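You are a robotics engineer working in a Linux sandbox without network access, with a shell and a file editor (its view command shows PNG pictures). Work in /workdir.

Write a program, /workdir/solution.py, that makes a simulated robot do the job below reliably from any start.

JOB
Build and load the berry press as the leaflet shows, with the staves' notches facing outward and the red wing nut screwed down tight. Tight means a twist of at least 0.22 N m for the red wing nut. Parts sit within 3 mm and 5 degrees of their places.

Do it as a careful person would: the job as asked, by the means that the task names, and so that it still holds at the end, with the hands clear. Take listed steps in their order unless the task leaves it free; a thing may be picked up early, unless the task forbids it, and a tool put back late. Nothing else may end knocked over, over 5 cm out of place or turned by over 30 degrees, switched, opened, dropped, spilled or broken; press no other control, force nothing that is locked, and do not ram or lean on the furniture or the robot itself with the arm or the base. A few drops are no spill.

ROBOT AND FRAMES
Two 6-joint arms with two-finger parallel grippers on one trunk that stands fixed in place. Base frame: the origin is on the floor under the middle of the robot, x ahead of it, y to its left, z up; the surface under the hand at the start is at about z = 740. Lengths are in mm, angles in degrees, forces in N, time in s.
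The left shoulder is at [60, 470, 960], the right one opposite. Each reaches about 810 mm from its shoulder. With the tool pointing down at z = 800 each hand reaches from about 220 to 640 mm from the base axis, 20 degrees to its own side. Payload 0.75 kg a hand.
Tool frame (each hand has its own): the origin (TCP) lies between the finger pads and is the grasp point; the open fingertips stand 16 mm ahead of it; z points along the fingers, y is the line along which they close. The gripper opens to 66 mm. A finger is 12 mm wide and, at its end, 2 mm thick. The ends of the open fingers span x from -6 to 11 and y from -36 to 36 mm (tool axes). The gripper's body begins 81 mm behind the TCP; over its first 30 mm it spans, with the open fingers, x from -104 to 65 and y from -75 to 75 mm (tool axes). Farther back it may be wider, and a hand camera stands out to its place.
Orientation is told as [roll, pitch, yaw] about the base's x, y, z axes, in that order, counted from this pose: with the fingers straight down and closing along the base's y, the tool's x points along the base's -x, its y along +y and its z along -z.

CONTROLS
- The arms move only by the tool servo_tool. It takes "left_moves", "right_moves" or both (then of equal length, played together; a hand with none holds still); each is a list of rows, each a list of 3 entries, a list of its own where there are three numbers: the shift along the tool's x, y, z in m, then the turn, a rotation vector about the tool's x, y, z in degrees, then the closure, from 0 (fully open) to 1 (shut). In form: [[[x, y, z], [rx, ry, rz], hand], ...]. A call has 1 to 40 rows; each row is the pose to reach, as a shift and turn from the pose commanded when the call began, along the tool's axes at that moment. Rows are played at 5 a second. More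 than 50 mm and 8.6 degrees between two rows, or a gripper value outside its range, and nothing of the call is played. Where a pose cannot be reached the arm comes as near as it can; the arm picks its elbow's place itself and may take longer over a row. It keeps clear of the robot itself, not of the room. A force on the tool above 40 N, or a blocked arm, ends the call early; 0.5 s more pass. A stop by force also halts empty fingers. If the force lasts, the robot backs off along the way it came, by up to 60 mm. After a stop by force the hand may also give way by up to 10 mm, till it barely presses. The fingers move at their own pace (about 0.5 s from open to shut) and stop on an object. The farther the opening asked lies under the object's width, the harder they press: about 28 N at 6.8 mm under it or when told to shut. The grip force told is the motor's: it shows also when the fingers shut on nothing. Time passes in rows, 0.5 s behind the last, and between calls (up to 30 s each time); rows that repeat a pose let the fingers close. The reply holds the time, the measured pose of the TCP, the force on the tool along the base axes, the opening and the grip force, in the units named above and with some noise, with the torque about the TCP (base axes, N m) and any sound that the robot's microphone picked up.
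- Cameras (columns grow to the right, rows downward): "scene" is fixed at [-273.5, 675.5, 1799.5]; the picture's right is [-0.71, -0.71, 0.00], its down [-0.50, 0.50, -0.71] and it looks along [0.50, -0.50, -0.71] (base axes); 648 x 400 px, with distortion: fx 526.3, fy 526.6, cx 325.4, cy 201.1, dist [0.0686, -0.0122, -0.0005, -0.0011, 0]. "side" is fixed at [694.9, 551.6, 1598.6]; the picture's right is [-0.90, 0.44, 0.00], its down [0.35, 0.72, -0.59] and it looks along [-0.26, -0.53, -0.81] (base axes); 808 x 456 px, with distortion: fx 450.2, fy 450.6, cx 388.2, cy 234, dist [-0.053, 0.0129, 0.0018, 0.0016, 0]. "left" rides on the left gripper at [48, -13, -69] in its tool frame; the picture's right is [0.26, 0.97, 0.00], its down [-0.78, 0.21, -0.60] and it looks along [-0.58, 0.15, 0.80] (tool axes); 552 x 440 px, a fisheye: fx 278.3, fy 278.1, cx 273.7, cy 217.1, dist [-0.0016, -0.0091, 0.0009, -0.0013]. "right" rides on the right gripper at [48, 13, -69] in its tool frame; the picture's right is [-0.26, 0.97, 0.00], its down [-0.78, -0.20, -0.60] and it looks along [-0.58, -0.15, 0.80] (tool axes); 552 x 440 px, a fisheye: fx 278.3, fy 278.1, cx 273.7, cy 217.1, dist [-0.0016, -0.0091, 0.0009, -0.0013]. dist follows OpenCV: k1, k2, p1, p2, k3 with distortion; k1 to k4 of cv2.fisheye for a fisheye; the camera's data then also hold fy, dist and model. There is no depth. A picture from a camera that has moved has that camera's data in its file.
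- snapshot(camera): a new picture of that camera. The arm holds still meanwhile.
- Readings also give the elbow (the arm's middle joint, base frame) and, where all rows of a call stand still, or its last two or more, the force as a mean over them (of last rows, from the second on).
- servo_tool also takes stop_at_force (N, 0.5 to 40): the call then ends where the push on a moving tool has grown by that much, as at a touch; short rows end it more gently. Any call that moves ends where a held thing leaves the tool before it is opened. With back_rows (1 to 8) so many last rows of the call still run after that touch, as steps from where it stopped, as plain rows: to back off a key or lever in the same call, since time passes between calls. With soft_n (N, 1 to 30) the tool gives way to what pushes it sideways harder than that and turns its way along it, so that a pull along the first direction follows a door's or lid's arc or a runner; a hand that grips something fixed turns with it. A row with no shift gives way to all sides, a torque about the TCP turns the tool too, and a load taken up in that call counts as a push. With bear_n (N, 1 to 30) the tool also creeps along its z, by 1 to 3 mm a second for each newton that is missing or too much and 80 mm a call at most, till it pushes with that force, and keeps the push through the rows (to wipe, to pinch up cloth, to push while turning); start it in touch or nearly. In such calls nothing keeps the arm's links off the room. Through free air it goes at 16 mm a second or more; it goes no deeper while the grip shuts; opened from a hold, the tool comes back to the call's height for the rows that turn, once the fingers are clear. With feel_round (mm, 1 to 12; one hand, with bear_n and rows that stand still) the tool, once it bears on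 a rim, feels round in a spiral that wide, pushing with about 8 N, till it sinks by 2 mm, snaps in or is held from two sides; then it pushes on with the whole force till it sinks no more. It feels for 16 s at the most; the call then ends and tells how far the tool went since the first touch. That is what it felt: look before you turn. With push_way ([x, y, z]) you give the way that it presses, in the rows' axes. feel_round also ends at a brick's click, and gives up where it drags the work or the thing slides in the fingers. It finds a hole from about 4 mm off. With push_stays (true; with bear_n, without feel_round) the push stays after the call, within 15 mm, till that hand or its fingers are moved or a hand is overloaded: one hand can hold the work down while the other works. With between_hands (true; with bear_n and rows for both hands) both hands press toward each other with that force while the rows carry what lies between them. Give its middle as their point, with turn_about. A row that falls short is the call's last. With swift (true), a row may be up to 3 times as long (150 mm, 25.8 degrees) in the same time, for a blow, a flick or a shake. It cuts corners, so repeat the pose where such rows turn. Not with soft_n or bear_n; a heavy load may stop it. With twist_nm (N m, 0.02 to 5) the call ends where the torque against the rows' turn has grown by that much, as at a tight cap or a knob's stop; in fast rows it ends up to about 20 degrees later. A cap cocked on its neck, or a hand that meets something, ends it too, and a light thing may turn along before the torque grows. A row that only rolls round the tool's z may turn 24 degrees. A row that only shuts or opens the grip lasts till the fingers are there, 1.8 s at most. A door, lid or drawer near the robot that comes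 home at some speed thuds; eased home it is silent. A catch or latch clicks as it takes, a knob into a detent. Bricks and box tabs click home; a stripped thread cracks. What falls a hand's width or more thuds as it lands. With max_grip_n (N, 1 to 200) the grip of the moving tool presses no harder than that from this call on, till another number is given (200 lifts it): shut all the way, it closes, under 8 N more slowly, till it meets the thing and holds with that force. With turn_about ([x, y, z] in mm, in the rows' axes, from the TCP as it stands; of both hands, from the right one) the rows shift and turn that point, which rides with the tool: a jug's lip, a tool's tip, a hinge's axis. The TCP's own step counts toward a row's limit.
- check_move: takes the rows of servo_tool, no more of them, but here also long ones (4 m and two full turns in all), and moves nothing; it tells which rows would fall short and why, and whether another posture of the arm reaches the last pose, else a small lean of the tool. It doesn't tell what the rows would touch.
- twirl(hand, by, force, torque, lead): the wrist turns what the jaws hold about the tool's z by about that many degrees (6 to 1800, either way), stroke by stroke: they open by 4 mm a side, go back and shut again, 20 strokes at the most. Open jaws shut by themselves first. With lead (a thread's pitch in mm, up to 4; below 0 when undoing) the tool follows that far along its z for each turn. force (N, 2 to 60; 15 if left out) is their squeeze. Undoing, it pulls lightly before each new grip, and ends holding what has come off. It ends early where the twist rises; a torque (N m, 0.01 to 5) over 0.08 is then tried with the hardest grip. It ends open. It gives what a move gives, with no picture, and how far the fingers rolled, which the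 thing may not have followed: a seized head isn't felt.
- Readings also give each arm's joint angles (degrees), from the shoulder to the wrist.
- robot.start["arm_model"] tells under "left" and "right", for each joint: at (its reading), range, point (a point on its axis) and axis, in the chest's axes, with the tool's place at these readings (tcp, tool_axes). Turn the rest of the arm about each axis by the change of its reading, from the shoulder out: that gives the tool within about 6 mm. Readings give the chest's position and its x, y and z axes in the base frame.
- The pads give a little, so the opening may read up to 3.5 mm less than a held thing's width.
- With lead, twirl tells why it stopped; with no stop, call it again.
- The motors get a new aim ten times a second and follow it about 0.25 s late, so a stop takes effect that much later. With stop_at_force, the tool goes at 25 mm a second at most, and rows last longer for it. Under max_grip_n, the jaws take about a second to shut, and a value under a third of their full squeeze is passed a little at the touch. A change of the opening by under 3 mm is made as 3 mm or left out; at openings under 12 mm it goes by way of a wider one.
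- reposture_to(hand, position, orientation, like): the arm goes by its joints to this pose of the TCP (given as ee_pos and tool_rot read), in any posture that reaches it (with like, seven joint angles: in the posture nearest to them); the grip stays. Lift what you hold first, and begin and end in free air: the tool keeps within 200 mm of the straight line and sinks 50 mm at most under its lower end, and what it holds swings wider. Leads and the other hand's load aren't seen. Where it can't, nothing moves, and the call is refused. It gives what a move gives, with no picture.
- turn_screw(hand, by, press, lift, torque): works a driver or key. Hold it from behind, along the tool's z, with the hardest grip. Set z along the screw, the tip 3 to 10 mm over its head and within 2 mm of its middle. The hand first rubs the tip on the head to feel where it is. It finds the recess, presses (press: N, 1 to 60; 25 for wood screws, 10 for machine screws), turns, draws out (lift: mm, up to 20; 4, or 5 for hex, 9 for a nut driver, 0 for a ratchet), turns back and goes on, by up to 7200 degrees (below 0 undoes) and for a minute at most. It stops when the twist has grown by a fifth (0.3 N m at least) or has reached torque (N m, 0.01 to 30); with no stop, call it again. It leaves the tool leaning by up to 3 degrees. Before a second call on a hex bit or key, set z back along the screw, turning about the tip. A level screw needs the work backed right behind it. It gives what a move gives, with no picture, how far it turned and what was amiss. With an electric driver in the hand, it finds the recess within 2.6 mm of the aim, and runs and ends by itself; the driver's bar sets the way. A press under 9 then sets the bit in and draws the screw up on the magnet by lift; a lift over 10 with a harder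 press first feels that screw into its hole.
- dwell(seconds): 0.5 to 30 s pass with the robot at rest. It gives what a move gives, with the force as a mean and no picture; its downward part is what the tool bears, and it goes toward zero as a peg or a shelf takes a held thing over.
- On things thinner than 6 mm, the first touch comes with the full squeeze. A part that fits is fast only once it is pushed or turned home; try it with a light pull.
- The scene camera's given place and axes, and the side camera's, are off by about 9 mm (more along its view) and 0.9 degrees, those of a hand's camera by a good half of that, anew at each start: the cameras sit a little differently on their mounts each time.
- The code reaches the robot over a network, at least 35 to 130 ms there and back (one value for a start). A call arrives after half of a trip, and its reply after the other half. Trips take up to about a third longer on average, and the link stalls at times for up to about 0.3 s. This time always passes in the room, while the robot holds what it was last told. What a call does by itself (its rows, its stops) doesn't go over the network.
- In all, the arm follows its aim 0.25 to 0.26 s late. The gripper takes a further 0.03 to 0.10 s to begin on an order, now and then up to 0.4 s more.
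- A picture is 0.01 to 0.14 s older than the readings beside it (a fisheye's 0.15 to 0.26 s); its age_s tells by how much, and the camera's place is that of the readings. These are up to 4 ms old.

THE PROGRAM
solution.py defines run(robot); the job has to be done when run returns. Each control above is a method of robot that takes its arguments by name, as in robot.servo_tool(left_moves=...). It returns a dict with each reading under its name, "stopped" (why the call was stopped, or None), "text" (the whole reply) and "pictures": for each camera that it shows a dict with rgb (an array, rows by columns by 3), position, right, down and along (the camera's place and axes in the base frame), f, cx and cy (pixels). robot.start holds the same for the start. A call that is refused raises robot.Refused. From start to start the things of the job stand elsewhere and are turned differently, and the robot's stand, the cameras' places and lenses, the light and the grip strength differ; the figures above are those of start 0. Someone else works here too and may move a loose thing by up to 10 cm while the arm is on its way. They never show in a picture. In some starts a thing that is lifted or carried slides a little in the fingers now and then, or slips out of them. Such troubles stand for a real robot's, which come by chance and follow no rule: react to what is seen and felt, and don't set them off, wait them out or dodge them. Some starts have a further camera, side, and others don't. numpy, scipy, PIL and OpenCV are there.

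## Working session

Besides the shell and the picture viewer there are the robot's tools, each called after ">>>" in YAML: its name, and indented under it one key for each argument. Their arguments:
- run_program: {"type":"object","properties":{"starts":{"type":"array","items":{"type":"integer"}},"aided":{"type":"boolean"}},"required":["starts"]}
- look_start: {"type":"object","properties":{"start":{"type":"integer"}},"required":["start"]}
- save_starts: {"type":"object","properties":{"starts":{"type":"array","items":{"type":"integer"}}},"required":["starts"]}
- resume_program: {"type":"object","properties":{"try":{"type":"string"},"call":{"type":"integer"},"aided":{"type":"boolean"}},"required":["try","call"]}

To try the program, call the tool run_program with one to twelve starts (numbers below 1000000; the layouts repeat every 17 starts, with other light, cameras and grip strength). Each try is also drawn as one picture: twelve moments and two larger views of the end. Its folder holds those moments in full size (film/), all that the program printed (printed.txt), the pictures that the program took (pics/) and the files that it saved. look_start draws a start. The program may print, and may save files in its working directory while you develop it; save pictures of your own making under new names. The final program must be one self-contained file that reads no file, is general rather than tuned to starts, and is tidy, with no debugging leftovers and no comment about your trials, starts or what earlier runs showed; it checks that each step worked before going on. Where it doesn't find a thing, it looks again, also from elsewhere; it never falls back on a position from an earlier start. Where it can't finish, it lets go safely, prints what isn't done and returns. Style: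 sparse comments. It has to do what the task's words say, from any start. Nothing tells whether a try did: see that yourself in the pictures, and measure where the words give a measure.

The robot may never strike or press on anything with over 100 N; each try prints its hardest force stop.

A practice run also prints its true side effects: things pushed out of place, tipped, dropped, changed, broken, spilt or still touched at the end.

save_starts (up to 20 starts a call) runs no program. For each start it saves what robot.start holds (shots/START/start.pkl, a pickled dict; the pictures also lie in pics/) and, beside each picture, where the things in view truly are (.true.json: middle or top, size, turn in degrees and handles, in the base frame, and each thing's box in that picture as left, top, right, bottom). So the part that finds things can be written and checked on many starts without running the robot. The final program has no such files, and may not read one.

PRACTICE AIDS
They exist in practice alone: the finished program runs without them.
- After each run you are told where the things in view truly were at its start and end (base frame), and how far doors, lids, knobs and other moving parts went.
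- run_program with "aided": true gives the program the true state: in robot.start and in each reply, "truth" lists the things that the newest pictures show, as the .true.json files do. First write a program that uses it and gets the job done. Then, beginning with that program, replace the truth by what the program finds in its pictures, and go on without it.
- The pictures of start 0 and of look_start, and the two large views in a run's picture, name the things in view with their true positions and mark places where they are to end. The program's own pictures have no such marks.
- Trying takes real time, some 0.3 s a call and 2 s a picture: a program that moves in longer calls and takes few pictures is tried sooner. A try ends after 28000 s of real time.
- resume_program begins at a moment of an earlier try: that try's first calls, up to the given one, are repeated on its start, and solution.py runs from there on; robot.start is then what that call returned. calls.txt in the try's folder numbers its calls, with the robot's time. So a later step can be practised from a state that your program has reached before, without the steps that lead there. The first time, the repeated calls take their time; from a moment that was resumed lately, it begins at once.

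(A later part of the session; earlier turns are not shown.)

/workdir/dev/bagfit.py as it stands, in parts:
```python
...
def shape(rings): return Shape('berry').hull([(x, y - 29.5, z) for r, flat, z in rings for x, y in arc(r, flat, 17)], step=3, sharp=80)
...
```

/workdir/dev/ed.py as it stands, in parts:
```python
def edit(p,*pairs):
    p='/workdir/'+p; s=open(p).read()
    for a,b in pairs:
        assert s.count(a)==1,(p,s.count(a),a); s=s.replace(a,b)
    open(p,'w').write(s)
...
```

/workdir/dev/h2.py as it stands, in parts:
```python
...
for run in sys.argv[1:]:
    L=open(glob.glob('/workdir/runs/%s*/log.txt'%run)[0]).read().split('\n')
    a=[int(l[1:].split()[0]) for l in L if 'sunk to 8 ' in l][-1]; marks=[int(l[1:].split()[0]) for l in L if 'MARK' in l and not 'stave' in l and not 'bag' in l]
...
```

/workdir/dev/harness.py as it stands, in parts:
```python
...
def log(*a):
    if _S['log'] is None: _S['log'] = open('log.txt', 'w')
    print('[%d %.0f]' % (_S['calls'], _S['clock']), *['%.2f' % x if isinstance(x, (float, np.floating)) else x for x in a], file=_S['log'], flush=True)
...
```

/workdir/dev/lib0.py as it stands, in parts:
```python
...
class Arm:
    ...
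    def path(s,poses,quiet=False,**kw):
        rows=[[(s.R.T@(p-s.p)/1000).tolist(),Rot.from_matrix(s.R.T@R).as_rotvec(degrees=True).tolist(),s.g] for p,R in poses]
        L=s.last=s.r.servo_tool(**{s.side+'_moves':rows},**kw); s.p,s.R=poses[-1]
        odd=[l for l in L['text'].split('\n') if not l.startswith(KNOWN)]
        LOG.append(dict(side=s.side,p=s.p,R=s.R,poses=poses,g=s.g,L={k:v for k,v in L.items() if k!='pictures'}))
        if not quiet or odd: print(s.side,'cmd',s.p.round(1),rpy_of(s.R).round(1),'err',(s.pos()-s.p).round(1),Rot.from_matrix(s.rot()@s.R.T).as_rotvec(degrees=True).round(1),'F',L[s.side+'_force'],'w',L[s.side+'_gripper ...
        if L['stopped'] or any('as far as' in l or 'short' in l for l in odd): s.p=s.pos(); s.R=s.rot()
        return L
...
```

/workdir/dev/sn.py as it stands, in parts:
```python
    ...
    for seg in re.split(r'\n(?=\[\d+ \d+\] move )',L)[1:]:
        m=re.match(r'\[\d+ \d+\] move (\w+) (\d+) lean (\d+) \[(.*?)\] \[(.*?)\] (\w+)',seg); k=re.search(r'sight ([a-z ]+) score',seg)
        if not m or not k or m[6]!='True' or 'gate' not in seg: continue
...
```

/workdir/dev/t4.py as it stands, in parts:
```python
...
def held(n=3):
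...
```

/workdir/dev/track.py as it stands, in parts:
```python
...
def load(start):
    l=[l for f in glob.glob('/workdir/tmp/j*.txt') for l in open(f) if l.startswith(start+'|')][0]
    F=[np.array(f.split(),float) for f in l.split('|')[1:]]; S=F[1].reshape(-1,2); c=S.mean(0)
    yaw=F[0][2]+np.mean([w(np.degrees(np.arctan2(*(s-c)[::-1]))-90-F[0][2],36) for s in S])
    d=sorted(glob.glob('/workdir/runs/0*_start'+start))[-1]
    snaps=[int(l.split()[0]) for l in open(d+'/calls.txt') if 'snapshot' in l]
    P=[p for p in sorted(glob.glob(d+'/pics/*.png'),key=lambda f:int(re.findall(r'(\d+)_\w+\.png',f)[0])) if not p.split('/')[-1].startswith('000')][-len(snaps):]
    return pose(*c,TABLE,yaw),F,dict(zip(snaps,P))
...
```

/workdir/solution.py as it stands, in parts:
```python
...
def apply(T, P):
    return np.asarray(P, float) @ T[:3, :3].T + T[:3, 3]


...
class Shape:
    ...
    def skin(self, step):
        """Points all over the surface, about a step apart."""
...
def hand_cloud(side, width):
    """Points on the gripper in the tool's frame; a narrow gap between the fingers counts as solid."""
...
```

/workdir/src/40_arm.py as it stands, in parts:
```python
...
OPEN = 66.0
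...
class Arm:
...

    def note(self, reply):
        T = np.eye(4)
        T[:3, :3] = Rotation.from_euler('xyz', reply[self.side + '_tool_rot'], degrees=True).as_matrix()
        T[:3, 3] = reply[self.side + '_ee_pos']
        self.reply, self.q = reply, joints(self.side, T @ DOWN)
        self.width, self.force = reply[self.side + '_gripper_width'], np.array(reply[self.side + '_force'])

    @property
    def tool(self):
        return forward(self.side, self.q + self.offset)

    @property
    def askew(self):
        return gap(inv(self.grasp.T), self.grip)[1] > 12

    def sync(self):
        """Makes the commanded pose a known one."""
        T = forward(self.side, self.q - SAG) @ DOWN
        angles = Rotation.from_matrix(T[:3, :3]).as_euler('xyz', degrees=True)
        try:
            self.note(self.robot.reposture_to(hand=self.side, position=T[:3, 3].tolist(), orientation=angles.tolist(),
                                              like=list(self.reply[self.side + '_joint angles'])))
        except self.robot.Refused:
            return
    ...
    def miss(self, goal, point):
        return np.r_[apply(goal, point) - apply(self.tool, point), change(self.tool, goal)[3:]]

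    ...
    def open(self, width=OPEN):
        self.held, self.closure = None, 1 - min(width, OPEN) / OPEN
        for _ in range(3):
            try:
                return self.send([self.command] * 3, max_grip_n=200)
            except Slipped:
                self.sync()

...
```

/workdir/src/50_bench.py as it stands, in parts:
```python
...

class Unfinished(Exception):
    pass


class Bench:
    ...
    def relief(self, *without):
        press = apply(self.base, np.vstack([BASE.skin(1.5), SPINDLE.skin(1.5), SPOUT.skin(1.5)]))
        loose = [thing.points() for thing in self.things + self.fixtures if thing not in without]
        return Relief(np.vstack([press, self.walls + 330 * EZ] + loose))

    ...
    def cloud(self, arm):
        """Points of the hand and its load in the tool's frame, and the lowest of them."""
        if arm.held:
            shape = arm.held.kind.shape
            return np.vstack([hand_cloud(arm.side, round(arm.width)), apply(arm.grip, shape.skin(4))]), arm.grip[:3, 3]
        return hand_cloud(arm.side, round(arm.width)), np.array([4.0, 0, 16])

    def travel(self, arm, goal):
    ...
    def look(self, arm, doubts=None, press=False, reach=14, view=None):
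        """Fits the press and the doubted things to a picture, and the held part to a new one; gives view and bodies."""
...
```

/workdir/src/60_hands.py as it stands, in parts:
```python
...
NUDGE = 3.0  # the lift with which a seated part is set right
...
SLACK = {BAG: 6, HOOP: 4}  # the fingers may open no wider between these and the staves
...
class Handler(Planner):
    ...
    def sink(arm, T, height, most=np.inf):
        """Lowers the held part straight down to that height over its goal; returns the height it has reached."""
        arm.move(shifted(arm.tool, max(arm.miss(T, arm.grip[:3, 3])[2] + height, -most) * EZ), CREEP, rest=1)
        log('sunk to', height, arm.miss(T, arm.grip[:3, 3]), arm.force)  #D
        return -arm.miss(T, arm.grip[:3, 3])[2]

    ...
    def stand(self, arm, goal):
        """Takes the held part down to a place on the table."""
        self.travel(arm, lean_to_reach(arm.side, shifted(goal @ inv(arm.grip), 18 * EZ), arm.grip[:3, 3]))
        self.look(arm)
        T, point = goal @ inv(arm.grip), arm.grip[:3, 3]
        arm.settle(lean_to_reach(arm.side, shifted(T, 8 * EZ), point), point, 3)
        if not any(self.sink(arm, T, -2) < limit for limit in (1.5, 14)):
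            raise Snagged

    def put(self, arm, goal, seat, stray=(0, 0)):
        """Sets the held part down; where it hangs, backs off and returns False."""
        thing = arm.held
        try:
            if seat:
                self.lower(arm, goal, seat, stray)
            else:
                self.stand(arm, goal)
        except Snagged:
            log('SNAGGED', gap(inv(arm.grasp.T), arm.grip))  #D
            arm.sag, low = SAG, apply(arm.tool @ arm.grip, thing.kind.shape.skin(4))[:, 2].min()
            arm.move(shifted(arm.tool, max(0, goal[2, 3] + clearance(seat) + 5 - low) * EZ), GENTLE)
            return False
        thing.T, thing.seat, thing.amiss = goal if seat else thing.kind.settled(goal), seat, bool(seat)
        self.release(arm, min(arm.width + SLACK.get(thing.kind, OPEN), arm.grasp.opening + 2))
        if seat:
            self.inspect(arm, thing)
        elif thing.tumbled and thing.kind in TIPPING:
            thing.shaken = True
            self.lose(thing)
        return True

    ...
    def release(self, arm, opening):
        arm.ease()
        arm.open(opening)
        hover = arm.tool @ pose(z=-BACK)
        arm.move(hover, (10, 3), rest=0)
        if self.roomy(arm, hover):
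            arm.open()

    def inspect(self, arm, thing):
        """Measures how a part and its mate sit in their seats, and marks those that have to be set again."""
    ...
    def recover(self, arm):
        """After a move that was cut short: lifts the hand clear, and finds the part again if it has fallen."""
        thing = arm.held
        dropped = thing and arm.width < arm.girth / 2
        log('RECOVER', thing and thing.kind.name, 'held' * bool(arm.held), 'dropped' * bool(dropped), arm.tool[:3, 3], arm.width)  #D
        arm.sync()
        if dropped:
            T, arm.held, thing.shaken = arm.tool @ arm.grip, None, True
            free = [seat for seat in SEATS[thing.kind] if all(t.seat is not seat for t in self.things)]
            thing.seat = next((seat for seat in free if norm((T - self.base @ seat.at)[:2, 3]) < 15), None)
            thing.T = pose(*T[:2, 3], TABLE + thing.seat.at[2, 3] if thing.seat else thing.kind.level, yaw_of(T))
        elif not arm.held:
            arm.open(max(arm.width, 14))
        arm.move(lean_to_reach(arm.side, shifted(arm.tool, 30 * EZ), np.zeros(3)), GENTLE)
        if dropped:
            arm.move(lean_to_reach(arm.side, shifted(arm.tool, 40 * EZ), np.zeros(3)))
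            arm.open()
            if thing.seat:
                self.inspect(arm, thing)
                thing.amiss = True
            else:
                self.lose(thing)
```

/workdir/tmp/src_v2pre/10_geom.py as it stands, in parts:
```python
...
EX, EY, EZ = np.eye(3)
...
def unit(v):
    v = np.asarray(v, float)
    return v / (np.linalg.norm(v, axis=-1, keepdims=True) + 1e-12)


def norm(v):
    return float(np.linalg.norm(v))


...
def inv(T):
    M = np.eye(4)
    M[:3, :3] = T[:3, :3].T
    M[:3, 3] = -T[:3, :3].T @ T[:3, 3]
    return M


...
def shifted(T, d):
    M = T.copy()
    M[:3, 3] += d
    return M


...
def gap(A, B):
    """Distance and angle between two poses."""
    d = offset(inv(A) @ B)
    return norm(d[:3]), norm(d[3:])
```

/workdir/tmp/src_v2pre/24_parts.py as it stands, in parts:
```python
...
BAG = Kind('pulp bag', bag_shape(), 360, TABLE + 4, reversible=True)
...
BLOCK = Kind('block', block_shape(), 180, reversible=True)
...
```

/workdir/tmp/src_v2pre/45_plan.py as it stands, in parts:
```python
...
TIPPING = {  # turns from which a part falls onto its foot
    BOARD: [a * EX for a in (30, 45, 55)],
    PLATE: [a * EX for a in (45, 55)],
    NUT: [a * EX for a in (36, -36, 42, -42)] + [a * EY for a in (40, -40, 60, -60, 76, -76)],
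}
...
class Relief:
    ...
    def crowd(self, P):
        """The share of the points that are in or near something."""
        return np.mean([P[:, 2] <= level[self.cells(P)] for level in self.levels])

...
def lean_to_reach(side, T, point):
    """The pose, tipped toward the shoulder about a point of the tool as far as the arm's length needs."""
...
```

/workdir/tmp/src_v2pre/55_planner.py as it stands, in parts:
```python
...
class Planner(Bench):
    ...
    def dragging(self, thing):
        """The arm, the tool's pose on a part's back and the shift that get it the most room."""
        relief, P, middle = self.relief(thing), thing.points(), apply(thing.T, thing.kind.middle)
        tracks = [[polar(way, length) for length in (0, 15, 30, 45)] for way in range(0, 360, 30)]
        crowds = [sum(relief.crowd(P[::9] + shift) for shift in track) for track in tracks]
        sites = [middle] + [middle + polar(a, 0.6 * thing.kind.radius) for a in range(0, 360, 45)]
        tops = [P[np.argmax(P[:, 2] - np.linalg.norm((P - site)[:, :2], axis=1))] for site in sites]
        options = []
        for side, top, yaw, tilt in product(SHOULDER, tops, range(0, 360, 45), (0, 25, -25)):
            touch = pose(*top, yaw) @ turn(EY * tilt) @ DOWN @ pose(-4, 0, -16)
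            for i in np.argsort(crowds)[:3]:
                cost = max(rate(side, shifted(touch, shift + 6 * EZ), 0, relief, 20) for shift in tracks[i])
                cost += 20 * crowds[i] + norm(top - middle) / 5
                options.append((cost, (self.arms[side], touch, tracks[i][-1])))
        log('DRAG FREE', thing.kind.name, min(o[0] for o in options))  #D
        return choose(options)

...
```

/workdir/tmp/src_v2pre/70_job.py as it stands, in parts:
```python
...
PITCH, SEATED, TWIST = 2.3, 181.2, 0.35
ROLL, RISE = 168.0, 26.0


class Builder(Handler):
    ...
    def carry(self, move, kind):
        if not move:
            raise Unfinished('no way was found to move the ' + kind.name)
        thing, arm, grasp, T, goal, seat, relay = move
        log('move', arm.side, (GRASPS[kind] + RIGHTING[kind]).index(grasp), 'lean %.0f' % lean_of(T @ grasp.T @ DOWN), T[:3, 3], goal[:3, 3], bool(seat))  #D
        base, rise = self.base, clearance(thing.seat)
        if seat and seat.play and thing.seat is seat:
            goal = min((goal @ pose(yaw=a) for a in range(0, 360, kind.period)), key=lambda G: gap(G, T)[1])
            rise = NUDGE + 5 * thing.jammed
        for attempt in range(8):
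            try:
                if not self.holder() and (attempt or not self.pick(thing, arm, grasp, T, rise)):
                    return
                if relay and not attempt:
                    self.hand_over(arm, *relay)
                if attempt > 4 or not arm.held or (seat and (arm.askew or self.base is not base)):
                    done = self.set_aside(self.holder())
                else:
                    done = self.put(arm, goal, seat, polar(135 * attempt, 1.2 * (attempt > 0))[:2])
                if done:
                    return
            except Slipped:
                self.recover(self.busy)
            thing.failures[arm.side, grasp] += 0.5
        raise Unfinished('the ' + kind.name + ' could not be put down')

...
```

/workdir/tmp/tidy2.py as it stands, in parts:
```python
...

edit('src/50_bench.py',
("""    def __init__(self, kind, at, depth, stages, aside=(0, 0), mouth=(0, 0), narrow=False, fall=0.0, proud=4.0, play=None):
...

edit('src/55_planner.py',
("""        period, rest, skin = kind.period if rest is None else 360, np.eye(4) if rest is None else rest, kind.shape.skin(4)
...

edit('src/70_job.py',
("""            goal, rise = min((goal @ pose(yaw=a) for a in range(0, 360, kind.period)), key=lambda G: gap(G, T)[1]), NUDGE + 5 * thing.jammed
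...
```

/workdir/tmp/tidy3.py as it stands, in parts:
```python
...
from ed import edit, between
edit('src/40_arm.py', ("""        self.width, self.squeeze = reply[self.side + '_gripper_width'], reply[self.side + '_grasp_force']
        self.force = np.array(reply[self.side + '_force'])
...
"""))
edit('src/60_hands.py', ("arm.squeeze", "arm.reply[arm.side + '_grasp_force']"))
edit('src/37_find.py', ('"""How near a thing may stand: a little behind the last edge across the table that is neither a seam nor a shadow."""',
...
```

```bash
cd /workdir; python3 - <<'E'
import sys; sys.path.insert(0,'dev')
from ed import *
edit('src/40_arm.py',
('''    @property
    def askew(self):
        return gap(inv(self.grasp.T), self.grip)[1] > 12
''','''    @property
    def dangling(self):
        """Whether the part has slid so far that the fingers hold it by something else."""
        return abs(self.width - self.girth) > 5

    @property
    def askew(self):
        return self.dangling or gap(inv(self.grasp.T), self.grip)[1] > 12
'''))
edit('src/55_planner.py',
('''        crowds = [sum(relief.crowd(P[::9] + shift) for shift in track) for track in tracks]
''','''        brink = self.front + 60 - middle[0]
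        tracks = [track for track in tracks if track[-1][0] > min(brink, -1)]
        crowds = [sum(relief.crowd(P[::9] + shift) for shift in track) + max(0, brink - track[-1][0]) / 100
                  for track in tracks]
'''))
edit('src/60_hands.py',
('''        self.travel(arm, lean_to_reach(arm.side, shifted(goal @ inv(arm.grip), 18 * EZ), arm.grip[:3, 3]))
        self.look(arm)
''','''        height = 18 + 25 * arm.dangling
        self.travel(arm, lean_to_reach(arm.side, shifted(goal @ inv(arm.grip), height * EZ), arm.grip[:3, 3]))
        if arm.dangling:
            return self.touch_down(arm, goal @ inv(arm.grip))
        self.look(arm)
'''),
('''    def put(self, arm, goal, seat, stray=(0, 0)):''',
'''    def touch_down(self, arm, T):
        """Lowers a part that hangs in some unknown way till the table holds the hand up."""
        height = -arm.miss(T, arm.grip[:3, 3])[2]
        for height in np.arange(height - 6, -5, -6):
            if self.sink(arm, T, height) > height + 5:
                break

    def put(self, arm, goal, seat, stray=(0, 0)):'''),
('''        self.release(arm, min(arm.width + SLACK.get(thing.kind, OPEN), arm.grasp.opening + 2))
        if seat:
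            self.inspect(arm, thing)
        elif thing.tumbled and thing.kind in TIPPING:
''','''        topples = arm.dangling or (thing.tumbled and thing.kind in TIPPING)
        self.release(arm, min(arm.width + SLACK.get(thing.kind, OPEN), arm.grasp.opening + 2))
        if seat:
            self.inspect(arm, thing)
        elif topples:
'''),
('''        thing = arm.held
        dropped = thing and arm.width < arm.girth / 2
        log('RECOVER', thing and thing.kind.name, 'held' * bool(arm.held), 'dropped' * bool(dropped), arm.tool[:3, 3], arm.width)  #D
        arm.sync()
''','''        arm.sync()
        thing = arm.held
        dropped = thing and arm.width < min(arm.girth / 2, 3)
        log('RECOVER', thing and thing.kind.name, 'held' * bool(arm.held), 'dropped' * bool(dropped), arm.tool[:3, 3], arm.width)  #D
'''))
E
python3 - <<'E'
import sys; sys.path.insert(0,'/workdir/dev')
import glob,pickle
# width after the sync that follows each "left the tool" stop
for pre in ('03','04'):
  for d in sorted(glob.glob('/workdir/runs/%s*/rec.pkl'%pre)):
    f=open(d,'rb'); pickle.load(f); prev=None
    while True:
        try: n,kw,o=pickle.load(f)
        except Exception: break
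        if not o: continue
        if prev and n=='reposture_to': print(prev,o[kw['hand']+'_gripper_width'],end=' | ')
        prev=None
        if n=='servo_tool' and 'left the' in (o['stopped'] or ''): prev=(o[('left' if 'left_moves' in kw else 'right')+'_gripper_width'],)
E
```

```text
(0.0,) 0.0 | (0.0,) 0.0 | (0.0,) 0.0 | (0.0,) 0.0 | (0.0,) 0.0 | (0.0,) 0.0 | (0.0,) 0.0 | (0.0,) 0.0 | (0.0,) 0.0 | (0.0,) 0.0 | (0.0,) 0.0 | (0.0,) 0.0 | (0.0,) 0.0 | (0.0,) 0.0 | (0.0,) 0.0 | (0.0,) 0.0 | (0.0,) 0.0 | (0.0,) 0.0 | (0.0,) 0.0 | (0.0,) 0.0 | (0.0,) 0.0 | (0.0,) 0.0 | (0.0,) 0.0 | (0.0,) 0.0 | (0.0,) 0.0 | (0.0,) 0.0 | 
```

```bash
cd /workdir; python3 - <<'E'
import sys; sys.path.insert(0,'dev')
from ed import *
edit('src/60_hands.py',
('''        height = 18 + 25 * arm.dangling
''','''        height = 18 + DANGLE * arm.dangling
'''),
('''        topples = arm.dangling or (thing.tumbled and thing.kind in TIPPING)
        self.release(arm, min(arm.width + SLACK.get(thing.kind, OPEN), arm.grasp.opening + 2))
''','''        topples = arm.dangling or (thing.tumbled and thing.kind in TIPPING)
        opening = min(arm.width + SLACK.get(thing.kind, OPEN), arm.grasp.opening + 2)
        self.release(arm, arm.width + 6 if arm.dangling else opening)
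'''),
('''        height = -arm.miss(T, arm.grip[:3, 3])[2]
        for height in np.arange(height - 6, -5, -6):
''','''        for height in np.arange(-arm.miss(T, arm.grip[:3, 3])[2] - 6, -5, -6):
'''))
edit('src/50_bench.py',
('''            shape = arm.held.kind.shape
            return np.vstack([hand_cloud(arm.side, round(arm.width)), apply(arm.grip, shape.skin(4))]), arm.grip[:3, 3]
''','''            load = apply(arm.grip, arm.held.kind.shape.skin(4)) + DANGLE * arm.dangling * EZ
            return np.vstack([hand_cloud(arm.side, round(arm.width)), load]), arm.grip[:3, 3]
'''),
('''

class Unfinished(Exception):''','''DANGLE = 25.0  # how much lower a part may hang that has slid in the fingers


class Unfinished(Exception):'''))
E
grep -n "DANGLE = " -B3 -A3 src/50_bench.py; python3 build.py 041_start235 902; grep -n "^RESUME" solution.py
```

```text
47-)
48-ARM_DOUBT, TUMBLED = (4, 4, 3, 0.6, 0.6, 0.6), (6, 6, 6, 3, 3, 8)
49-PLAY = {BAG: (2, 1, 2.5, 1.5, 0.5, 5), HOOP: (2.5, 0.7, 2.5, 4, 5, 2.5)}
50:DANGLE = 25.0  # how much lower a part may hang that has slid in the fingers
51-
52-
53-class Unfinished(Exception):
2704 lines
2632:RESUME = '/workdir/runs/041_start235/ck/902.pkl'
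```

>>> resume_program:
  try: "041_start235"
  call: 902
  aided: true

```text
start 235: the program ran to its end; ended at 1867 s after 237 calls; force stops 0; side effects: none; picture: runs/042_start235/film.png
truly, at the start (base frame, mm): press base middle [401.0, 84.0, 848.0], turned -88.0 degrees; oak stave middle [481.0, 442.0, 795.0], turned -82.0 degrees; oak stave middle [488.0, 399.0, 795.0], turned -82.0 degrees; oak stave middle [494.0, 355.0, 795.0], turned -82.0 degrees; oak stave middle [500.0, 311.0, 795.0], turned -82.0 degrees; oak stave middle [506.0, 268.0, 795.0], turned -82.0 degrees; oak stave middle [541.0, 450.0, 795.0], turned -82.0 degrees; oak stave middle [547.0, 407.0, 795.0], turned -82.0 degrees; oak stave middle [553.0, 363.0, 795.0], turned -82.0 degrees; oak stave middle [559.0, 320.0, 795.0], turned -82.0 degrees; oak stave middle [565.0, 276.0, 795.0], turned -82.0 degrees; green hoop middle [324.0, 322.0, 748.0], turned -78.0 degrees; pulp bag middle [363.0, -147.0, 775.0], turned -87.0 degrees; half board middle [402.0, -283.0, 760.0], turned -159.0 degrees; press block middle [569.0, -48.0, 758.0], turned -19.0 degrees; pulp bag middle [293.0, -151.0, 775.0], turned 93.0 degrees
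truly, at the end (base frame, mm): press base middle [377.0, 106.0, 848.0], turned -87.0 degrees; oak stave middle [448.0, 109.0, 837.0], turned 93.0 degrees; oak stave middle [402.0, 167.0, 837.0], turned 165.0 degrees; oak stave middle [336.0, 67.0, 837.0], turned -51.0 degrees; oak stave middle [368.0, 46.0, 837.0], turned -15.0 degrees; oak stave middle [438.0, 72.0, 837.0], turned 57.0 degrees; oak stave middle [407.0, 48.0, 837.0], turned 21.0 degrees; oak stave middle [435.0, 146.0, 837.0], turned 128.0 degrees; oak stave middle [363.0, 165.0, 837.0], turned -160.0 degrees; oak stave middle [333.0, 141.0, 837.0], turned -123.0 degrees; oak stave middle [323.0, 103.0, 837.0], turned -87.0 degrees; green hoop middle [386.0, 107.0, 875.0], turned -87.0 degrees; pulp bag middle [357.0, 105.0, 821.0], turned 93.0 degrees; half board middle [414.0, 107.0, 872.0], turned -87.0 degrees; press block middle [384.0, 132.0, 884.0], turned -88.0 degrees; pulp bag middle [415.0, 107.0, 821.0], turned -87.0 degrees
The press is built and screwed down.
```

```bash
cd /workdir; head -40 runs/042_start235/log.txt | grep -v "arrived\|  fit" | cut -c1-200
```

```text
[902 0] MARK pulp bag real 1285
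[902 0] MARK stave real 1285
[902 0] MARK hoop real 1285
[906 1487] view hoop 0 0.56 0.49 299 [-0.8 -0.1  0.6]
[908 1491] view hoop 0 0.59 0.48 263 [-1.  -0.2 -0.2]
[910 1495] view hoop 0 0.56 0.44 293 [-0.3 -0.5 -0.4]
[912 1499] view hoop 0 0.56 0.45 225 [-0.6 -0.4  0.3]
[914 1503] view hoop 0 0.57 0.49 296 [-1.   0.8 -0.3]
[914 1503] gauged hoop 0 5 [-0.8 -0.1  0. ]  TRUE [-0.7  0.6  0. ] yaw 0.9 tilt 0 base [-0.3  5. ]
[914 1503] MARK half board real 1337
[914 1503] MARK block real 1337
[914 1503] MARK plate real 1337
[914 1503] plan wing nut 0 cost 5.5 35 [19]
[914 1503] move right 0 lean 0 [ 565.6 -414.5  740. ] [245.4 -20.  740. ] False
[918 1517] sunk to 35.19 [  3.8   2.7 -32.3   0.6  -0.5   0.1] [-2.6 -6.8  0.9]
[919 1518] sunk to 29.19 [  3.5   2.1 -30.6   0.4  -0.4   0.2] [-0.9 -3.3  1.5]
[920 1520] sunk to 23.19 [  3.3   1.4 -23.2   0.4  -0.4   0.1] [-1.5 -3.3  1.8]
[921 1521] sunk to 17.19 [  2.9   0.9 -18.7   0.3  -0.4   0.1] [-2.1 -4.2  4.6]
[922 1522] sunk to 11.19 [  3.9  -0.7 -17.4   0.   -0.4  -0.2] [ -5.3 -10.7  11.8]
[926 1527] LOST wing nut [245.4 -20.  740. ]
[928 1531] search (0.52, array([245.5, -30.1, 740. ,  14.8]))
[932 1535] search (0.95, array([246.3, -30.6, 740. ,  15.1])) (0.74, array([246.3, -30.2, 740. ,  15.4]))
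```

```bash
cd /workdir; for s in 233 235 231; do echo == $s; grep -E "gauged block|seated block|plan block|move |gate|SNAG" runs/041_start$s/log.txt | awk '/plan block/{f=1} f' | grep -v "^$" | sed 's/  */ /g' | cut -c1-150 | awk '/plan (pressure|plate|wing)/{exit} {print}' | head -44; done
```

```text
== 233
[582 1025] plan block 0 cost 2.9 17 [23, 27]
[582 1025] move left 0 lean 0 [238. -29.3 740. ] [368.6 53.9 865.7] True
[595 1052] gate [-1. 0.3 -1.2 -0. 0.3 -0.1]
[602 1061] gate [-0.5 0.2 -1. -0.8 0.7 -0.1]
[608 1069] seated block score 0.57 [ 1.5 0.9 0. 0. -0.3] AMISS TRUE [1.7 1. 0.3] yaw 0.3 tilt 0 base [-9.7 1.7]
[618 1089] gauged block 0 5 [2. 0.6 0.4] AMISS TRUE [1.7 1. 0.3] yaw 0.3 tilt 0 base [-9.7 1.7]
[618 1089] plan block 0 cost 4.1 17 [18]
[618 1089] move left 0 lean 0 [369.3 51.9 865.7] [368.6 53.9 865.7] True
[629 1107] gate [ 0.3 -1.5 -1.6 -2.4 -0.4 0.1]
[634 1112] gate [ 0.6 -0.4 0.5 -0.7 -0.1 -0.2]
[640 1120] seated block score 0.55 [ 2. 0.2 0. 0. -0.9] AMISS TRUE [ 2.6 -0.1 0.3] yaw -0.7 tilt 0 base [-9.7 1.7]
[650 1140] gauged block 0 5 [ 2.3 0.1 -1.1] AMISS TRUE [ 2.6 -0.1 0.3] yaw -0.7 tilt 0 base [-9.7 1.7]
[650 1140] plan block 0 cost 4.1 17 [18]
[650 1140] move left 0 lean 0 [368.8 51.6 865.7] [368.6 53.9 865.7] True
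[659 1155] gate [ 0.6 -0.3 -0.3 -2.1 -0.2 -0.1]
[666 1164] seated block score 0.61 [ 1. 0.6 0. 0. -0.6] TRUE [0.7 1. 0.3] yaw 0.3 tilt 0 base [-9.7 1.7]
[676 1184] gauged block 0 5 [ 1.2 0.5 -0.1] TRUE [0.7 1. 0.3] yaw 0.3 tilt 0 base [-9.7 1.7]
[676 1184] plan block 1 cost 9.8 15 [23]
[676 1184] move right 37 lean 24 [587.1 -91.7 740. ] [245. -40. 740.] False
[696 1223] plan block 1 cost 3.3 15 [49]
[696 1223] move left 0 lean 0 [245. -40. 740.] [365.5 101.8 865.7] True
[711 1257] gate [ 0. 0.2 0.3 0.2 0.2 -0.1]
[715 1262] gate [-0.2 -1. -1.4 0.2 0.2 0.3]
[721 1269] seated block score 0.64 [ 0.2 -0.1 -0. 0. -0. ] 
[732 1294] gauged block 1 5 [0.3 0.2 0.5] 
[732 1294] gauged block 0 5 [0.7 0.6 1. ] TRUE [0.7 1. 0.3] yaw 0.3 tilt 0 base [-9.7 1.7]
[732 1294] move right 4 lean 24 [ 576.9 -259.6 740. ] [367.1 77.9 901.7] True
[750 1327] gate [-0. 0.9 4. 0.3 -0.1 -0. ]
[766 1349] move right 4 lean 24 [ 655.1 -378.5 740. ] [367.1 77.9 935. ] True
[781 1377] gate [-0.5 0.7 4.5 0.1 -0.2 0.3]
== 235
[669 1082] plan block 0 cost 6.8 17 [39, 22]
[669 1082] move right 3 lean 24 [ 569.6 -272.4 740. ] [386.6 77.4 865.7] True
[690 1116] gate [-2. -1.1 -4.3 -1.7 1.3 0.2]
[695 1121] gate [-0.5 -0.6 1.8 -1.5 0.9 0.3]
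[702 1130] gate [ 0.4 -0.1 -0.1 -0.5 0.4 -0.1]
[711 1140] seated block score 0.68 [ 2.4 -1.4 0. 0. 1.9] AMISS 
[723 1166] gauged block 0 5 [ 3.6 -2.1 2.1] AMISS 
[723 1166] plan block 0 cost 3.3 17 [18]
[723 1166] move left 0 lean 0 [384.6 73.7 865.7] [386.6 77.4 865.7] True
[736 1186] gate [ 0.1 0.1 0. -0.6 -0.3 -0.3]
[743 1195] seated block score 0.57 [ 3.2 1. 0. 0. -1.4] AMISS 
[753 1214] gauged block 0 5 [ 3.3 0.5 -0.8] AMISS 
[753 1214] plan block 0 cost 3.3 17 [19]
[753 1214] move left 0 lean 0 [387.2 74.1 865.7] [386.6 77.4 865.7] True
[761 1228] gate [ 0.3 -0.9 -3.6 -1.8 0.1 -0.3]
[768 1238] seated block score 0.51 [0.9 0.9 0. 0. 0.9] 
[778 1256] gauged block 0 5 [1.2 0.5 0.5] 
[778 1256] plan block 1 cost 10.1 14 [22]
[778 1256] move right 17 lean 35 [567.6 -54.2 740. ] [265. 0. 740.] False
[797 1290] plan block 1 cost 2.3 14 [57]
[797 1290] move left 0 lean 0 [265. 0. 740.] [384.8 125.3 865.7] True
[817 1328] gate [-0.2 0.3 -0.5 0. -0.3 -0.2]
[822 1334] gate [0. 0. 1.4 0.5 0.1 0.2]
[828 1341] seated block score 0.64 [ 1.8 -0.4 0. 0. -1.2] AMISS TRUE [1.7 0.5 0.3] yaw -0.1 tilt 0 base [-0.3 5. ]
[839 1365] gauged block 0 5 [0.9 0.3 1.3] 
[839 1365] gauged block 1 5 [ 1.5 -0.3 -0.6] TRUE [1.7 0.5 0.3] yaw -0.1 tilt 0 base [-0.3 5. ]
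[839 1365] move right 0 lean 0 [ 520.8 -174.7 740. ] [265. -20. 740.] False
[857 1399] move left 0 lean 0 [265. -20. 740.] [385.7 101.3 901.7] True
[876 1430] gate [ 0.3 -0. 0.8 0. -0.3 -0.1]
[892 1451] move right 0 lean 0 [ 564.2 -413.1 740. ] [245.4 -20. 740. ] False
 if move or not any(map(self.drag_free, stuck)):
== 231
[601 991] plan block 0 cost 4.0 18 [27, 17]
[601 991] move right 3 lean 24 [ 635.1 -227.9 740. ] [356. 67.9 865.7] True
[620 1029] gate [0.3 0.6 0.6 0. 0.1 0.3]
[624 1034] gate [-0.1 -0.5 -0.1 -0.2 0.2 -0.1]
[634 1045] seated block score 0.74 [-1.6 1.3 0. 0. 0.2] AMISS TRUE [-0.8 0.8 0.3] yaw 0.4 tilt 0 base [-2.9 -0.5]
[646 1072] gauged block 0 5 [-1.4 0.5 -0.3] TRUE [-0.8 0.8 0.3] yaw 0.4 tilt 0 base [-2.9 -0.5]
[646 1072] plan block 1 cost 13.6 15 [17]
[646 1072] move right 27 lean 35 [602.5 -40.5 740. ] [283.9 -40. 740. ] False
[667 1114] plan block 1 cost 3.0 15 [20]
[667 1114] move left 0 lean 0 [283.9 -40. 740. ] [360.5 115.6 865.7] True
[683 1147] gate [ 0.3 0.1 -0.6 0. -0.2 -0.1]
[689 1154] gate [-0.5 -0.3 -0.2 0.3 0.1 0.2]
[695 1162] seated block score 0.63 [ 0.4 -0.4 0. 0. -0.3] 
[706 1186] gauged block 0 5 [-1.5 0.6 0.3] TRUE [-0.8 0.8 0.3] yaw 0.4 tilt 0 base [-2.9 -0.5]
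[706 1186] gauged block 1 5 [ 0.4 -0.4 0.3] 
[706 1186] move right 6 lean 35 [ 507.2 -230.2 740. ] [358.3 91.8 901.7] True
[723 1216] gate [ 0.1 -0.3 0.5 -0.1 0.1 -0.3]
[742 1242] move right 5 lean 35 [ 343.2 -504. 740. ] [358.3 91.8 935. ] True
[759 1272] gate [ 0. 0.7 -0.4 1. -0.8 0.1]
```

```bash
cd /workdir; cat > dev/nudge.py <<'E'
"""nudge.py RUN..: gauged errors after first placing and after each nudge"""
import sys,glob,re,numpy as np
from collections import defaultdict
F=defaultdict(list); N=defaultdict(list)
num=lambda s:[float(x) for x in re.findall(r'-?\d+\.?\d*',s)]
for pre in sys.argv[1:]:
  for d in sorted(glob.glob('/workdir/runs/%s*/log.txt'%pre)):
    if '040_start223' in d: continue
    cur=None; last={}; mv=None
    for l in open(d):
        t=re.sub(r'^\[.*?\] ','',l,count=1)
        m=re.match(r'plan (.*?) (\d) cost',t)
        if m: cur=(m[1],int(m[2]))
        m=re.match(r'move (\w+) (\d+) lean (\d+) \[(.*?)\] \[(.*?)\] (\w+)',t)
        if m: mv=(m[1],int(m[2]),int(m[3]),np.linalg.norm(np.subtract(num(m[4]),num(m[5])))<12) if m[6]=='True' else None
        m=re.match(r'gauged (.*?) (\d) \d \[(.*?)\]',t)
        if m:
            k=(m[1],int(m[2])); e=np.array(num(m[3]))
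            if k==cur and mv:
                (N if mv[3] else F)[k[0]].append((d.split('/')[-2][4:],mv[:3],e,last.get(k))); mv=None
            last[k]=e
np.set_printoptions(precision=1,suppress=True)
for k in F:
    E=np.array([x[2] for x in F[k]]); print('FIRST',k,len(E),'mean',E.mean(0),'sd',E.std(0))
    if k=='block':
        for x in F[k]: print('   ',x[0],x[1],x[2])
for k in N:
    E=np.array([x[2] for x in N[k]]); print('NUDGE',k,len(E),'mean',E.mean(0),'sd',E.std(0))
    if k!='hoop':
        for x in N[k]: print('   ',x[0],x[1],x[3],'->',x[2])
E
python3 dev/nudge.py 040 041
```

```text
FIRST pulp bag 30 mean [-0.2 -0.1  0.4] sd [1.3 1.  0.8]
FIRST half board 30 mean [ 0.   0.  -0.2] sd [0.6 0.7 0.8]
FIRST block 30 mean [ 0.5 -0.2 -0.1] sd [1.2 0.6 0.7]
    start214 ('right', 4, 24) [-0.1  0.3 -0.5]
    start214 ('left', 0, 0) [ 1.2 -0.  -0.1]
    start217 ('left', 0, 0) [ 2.4 -0.1  0.3]
    start217 ('left', 2, 12) [-2.3 -0.3 -0.9]
    start219 ('left', 4, 24) [1.  0.1 0.3]
    start219 ('right', 8, 40) [ 0.2 -0.4  0.4]
    start222 ('left', 2, 12) [ 0.3 -0.8 -1.1]
    start222 ('left', 0, 0) [ 0.2  0.3 -0.1]
    start226 ('right', 9, 45) [-1.4 -0.6  0.4]
    start226 ('left', 0, 0) [ 0.4  0.7 -0.6]
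    start227 ('right', 4, 24) [-0.2 -0.2  0.2]
    start227 ('right', 6, 35) [ 1.4 -0.9  0.8]
    start228 ('right', 0, 0) [-0.3 -0.1  0.4]
    start228 ('left', 6, 35) [-0.9 -0.2  0.2]
    start223 ('left', 0, 0) [ 0.6 -0.1 -1.3]
    start223 ('left', 3, 24) [ 2.5 -0.   0. ]
    start229 ('left', 0, 0) [ 1.1 -0.5 -0.9]
    start229 ('left', 0, 0) [-0.3 -1.1 -0.2]
    start230 ('left', 0, 0) [ 1.4 -0.5 -0.4]
    start230 ('left', 0, 0) [ 0.7 -0.5  0.3]
    start231 ('right', 3, 24) [-1.4  0.5 -0.3]
    start231 ('left', 0, 0) [ 0.4 -0.4  0.3]
    start232 ('left', 6, 35) [ 1.2 -0.1 -1.3]
    start232 ('left', 0, 0) [ 0.  -0.4 -0.3]
    start233 ('left', 0, 0) [2.  0.6 0.4]
    start233 ('left', 0, 0) [0.3 0.2 0.5]
    start234 ('left', 0, 0) [-0.2  0.8  0.1]
    start234 ('left', 2, 12) [-1.1 -0.5 -1. ]
    start235 ('right', 3, 24) [ 3.6 -2.1  2.1]
    start235 ('left', 0, 0) [ 1.5 -0.3 -0.6]
NUDGE pulp bag 12 mean [-0.8 -0.1  0.2] sd [1.3 0.4 0.3]
    start214 ('right', 135, 24) [ 2.6 -1.5  1.1] -> [0.4 0.7 0.4]
    start214 ('left', 210, 12) [-3.   0.3  0.7] -> [-1.  -0.6  0.2]
    start219 ('left', 124, 24) [-1.  -2.6 -2.6] -> [-2.8 -0.2  0.5]
    start219 ('left', 124, 24) [-2.8 -0.2  0.5] -> [-2.7 -0.4  0. ]
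    start219 ('left', 124, 24) [-2.7 -0.4  0. ] -> [-1.8  0.3  0.2]
    start222 ('left', 124, 24) [-1.1 -1.9 -1. ] -> [-0.9 -0.5  0.5]
    start227 ('right', 135, 24) [ 2.4  0.1 -0.1] -> [-0.6 -0.3 -0.3]
    start228 ('right', 135, 24) [ 1.8 -0.4  0.2] -> [ 1.5  0.1 -0.2]
    start230 ('left', 188, 12) [-0.  2.  1.] -> [-0.2  0.   0.4]
    start231 ('left', 210, 12) [-2.6  0.7  0.3] -> [ 0.9  0.5 -0.3]
    start235 ('left', 188, 12) [-1.7  1.5 -0.6] -> [-1.9 -0.8  0.6]
    start235 ('left', 188, 12) [-1.9 -0.8  0.6] -> [-0.2 -0.2  0.3]
NUDGE hoop 15 mean [-0.2 -0.2  0.3] sd [0.7 0.6 0.5]
NUDGE half board 3 mean [-0. -0.  0.] sd [0.4 0.4 0.4]
    start214 ('left', 45, 12) [ 0.4  2.  -1.6] -> [-0.4  0.   0.4]
    start214 ('left', 34, 12) [-1.8  2.3 -0.5] -> [ 0.6  0.5 -0.6]
    start219 ('left', 45, 12) [-0.8  2.1 -0. ] -> [-0.3 -0.6  0.3]
NUDGE block 9 mean [ 0.7  0.4 -0.4] sd [1.6 0.6 0.5]
    start217 ('left', 0, 0) [ 2.4 -0.1  0.3] -> [ 1.3 -0.  -0.1]
    start217 ('left', 2, 12) [-2.3 -0.3 -0.9] -> [-1.4 -0.5 -0.6]
    start226 ('left', 0, 0) [-1.7 -0.6  0.2] -> [-1.7  1.7  0.2]
    start226 ('left', 0, 0) [-1.7  1.7  0.2] -> [ 0.5  0.5 -0.6]
    start223 ('left', 2, 12) [ 2.5 -0.   0. ] -> [-0.6  0.3 -0.7]
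    start233 ('left', 0, 0) [2.  0.6 0.4] -> [ 2.3  0.1 -1.1]
    start233 ('left', 0, 0) [ 2.3  0.1 -1.1] -> [ 1.2  0.5 -0.1]
    start235 ('left', 0, 0) [ 3.6 -2.1  2.1] -> [ 3.3  0.5 -0.8]
    start235 ('left', 0, 0) [ 3.3  0.5 -0.8] -> [1.2 0.5 0.5]
```

```bash
cd /workdir; python3 - <<'E'
import sys; sys.path.insert(0,'dev')
from ed import *
edit('src/70_job.py',
('''            rise = NUDGE + 5 * thing.jammed
''','''            rise, ahead = NUDGE + 5 * thing.jammed, unit((T @ grasp.T)[:3, 0] * [1, 1, 0])
            goal = shifted(goal, ahead * np.clip(OVERSHOOT.get(kind, 0) * ahead @ (goal - T)[:3, 3], -1.5, 1.5))
'''),
('''ROLL, RISE = 168.0, 26.0
''','''ROLL, RISE = 168.0, 26.0
OVERSHOOT = {BAG: 0.4, BLOCK: 0.5}  # the hand's camera under-reads an error along its own line of sight
'''))
E
python3 build.py
```

```text
2706 lines
```

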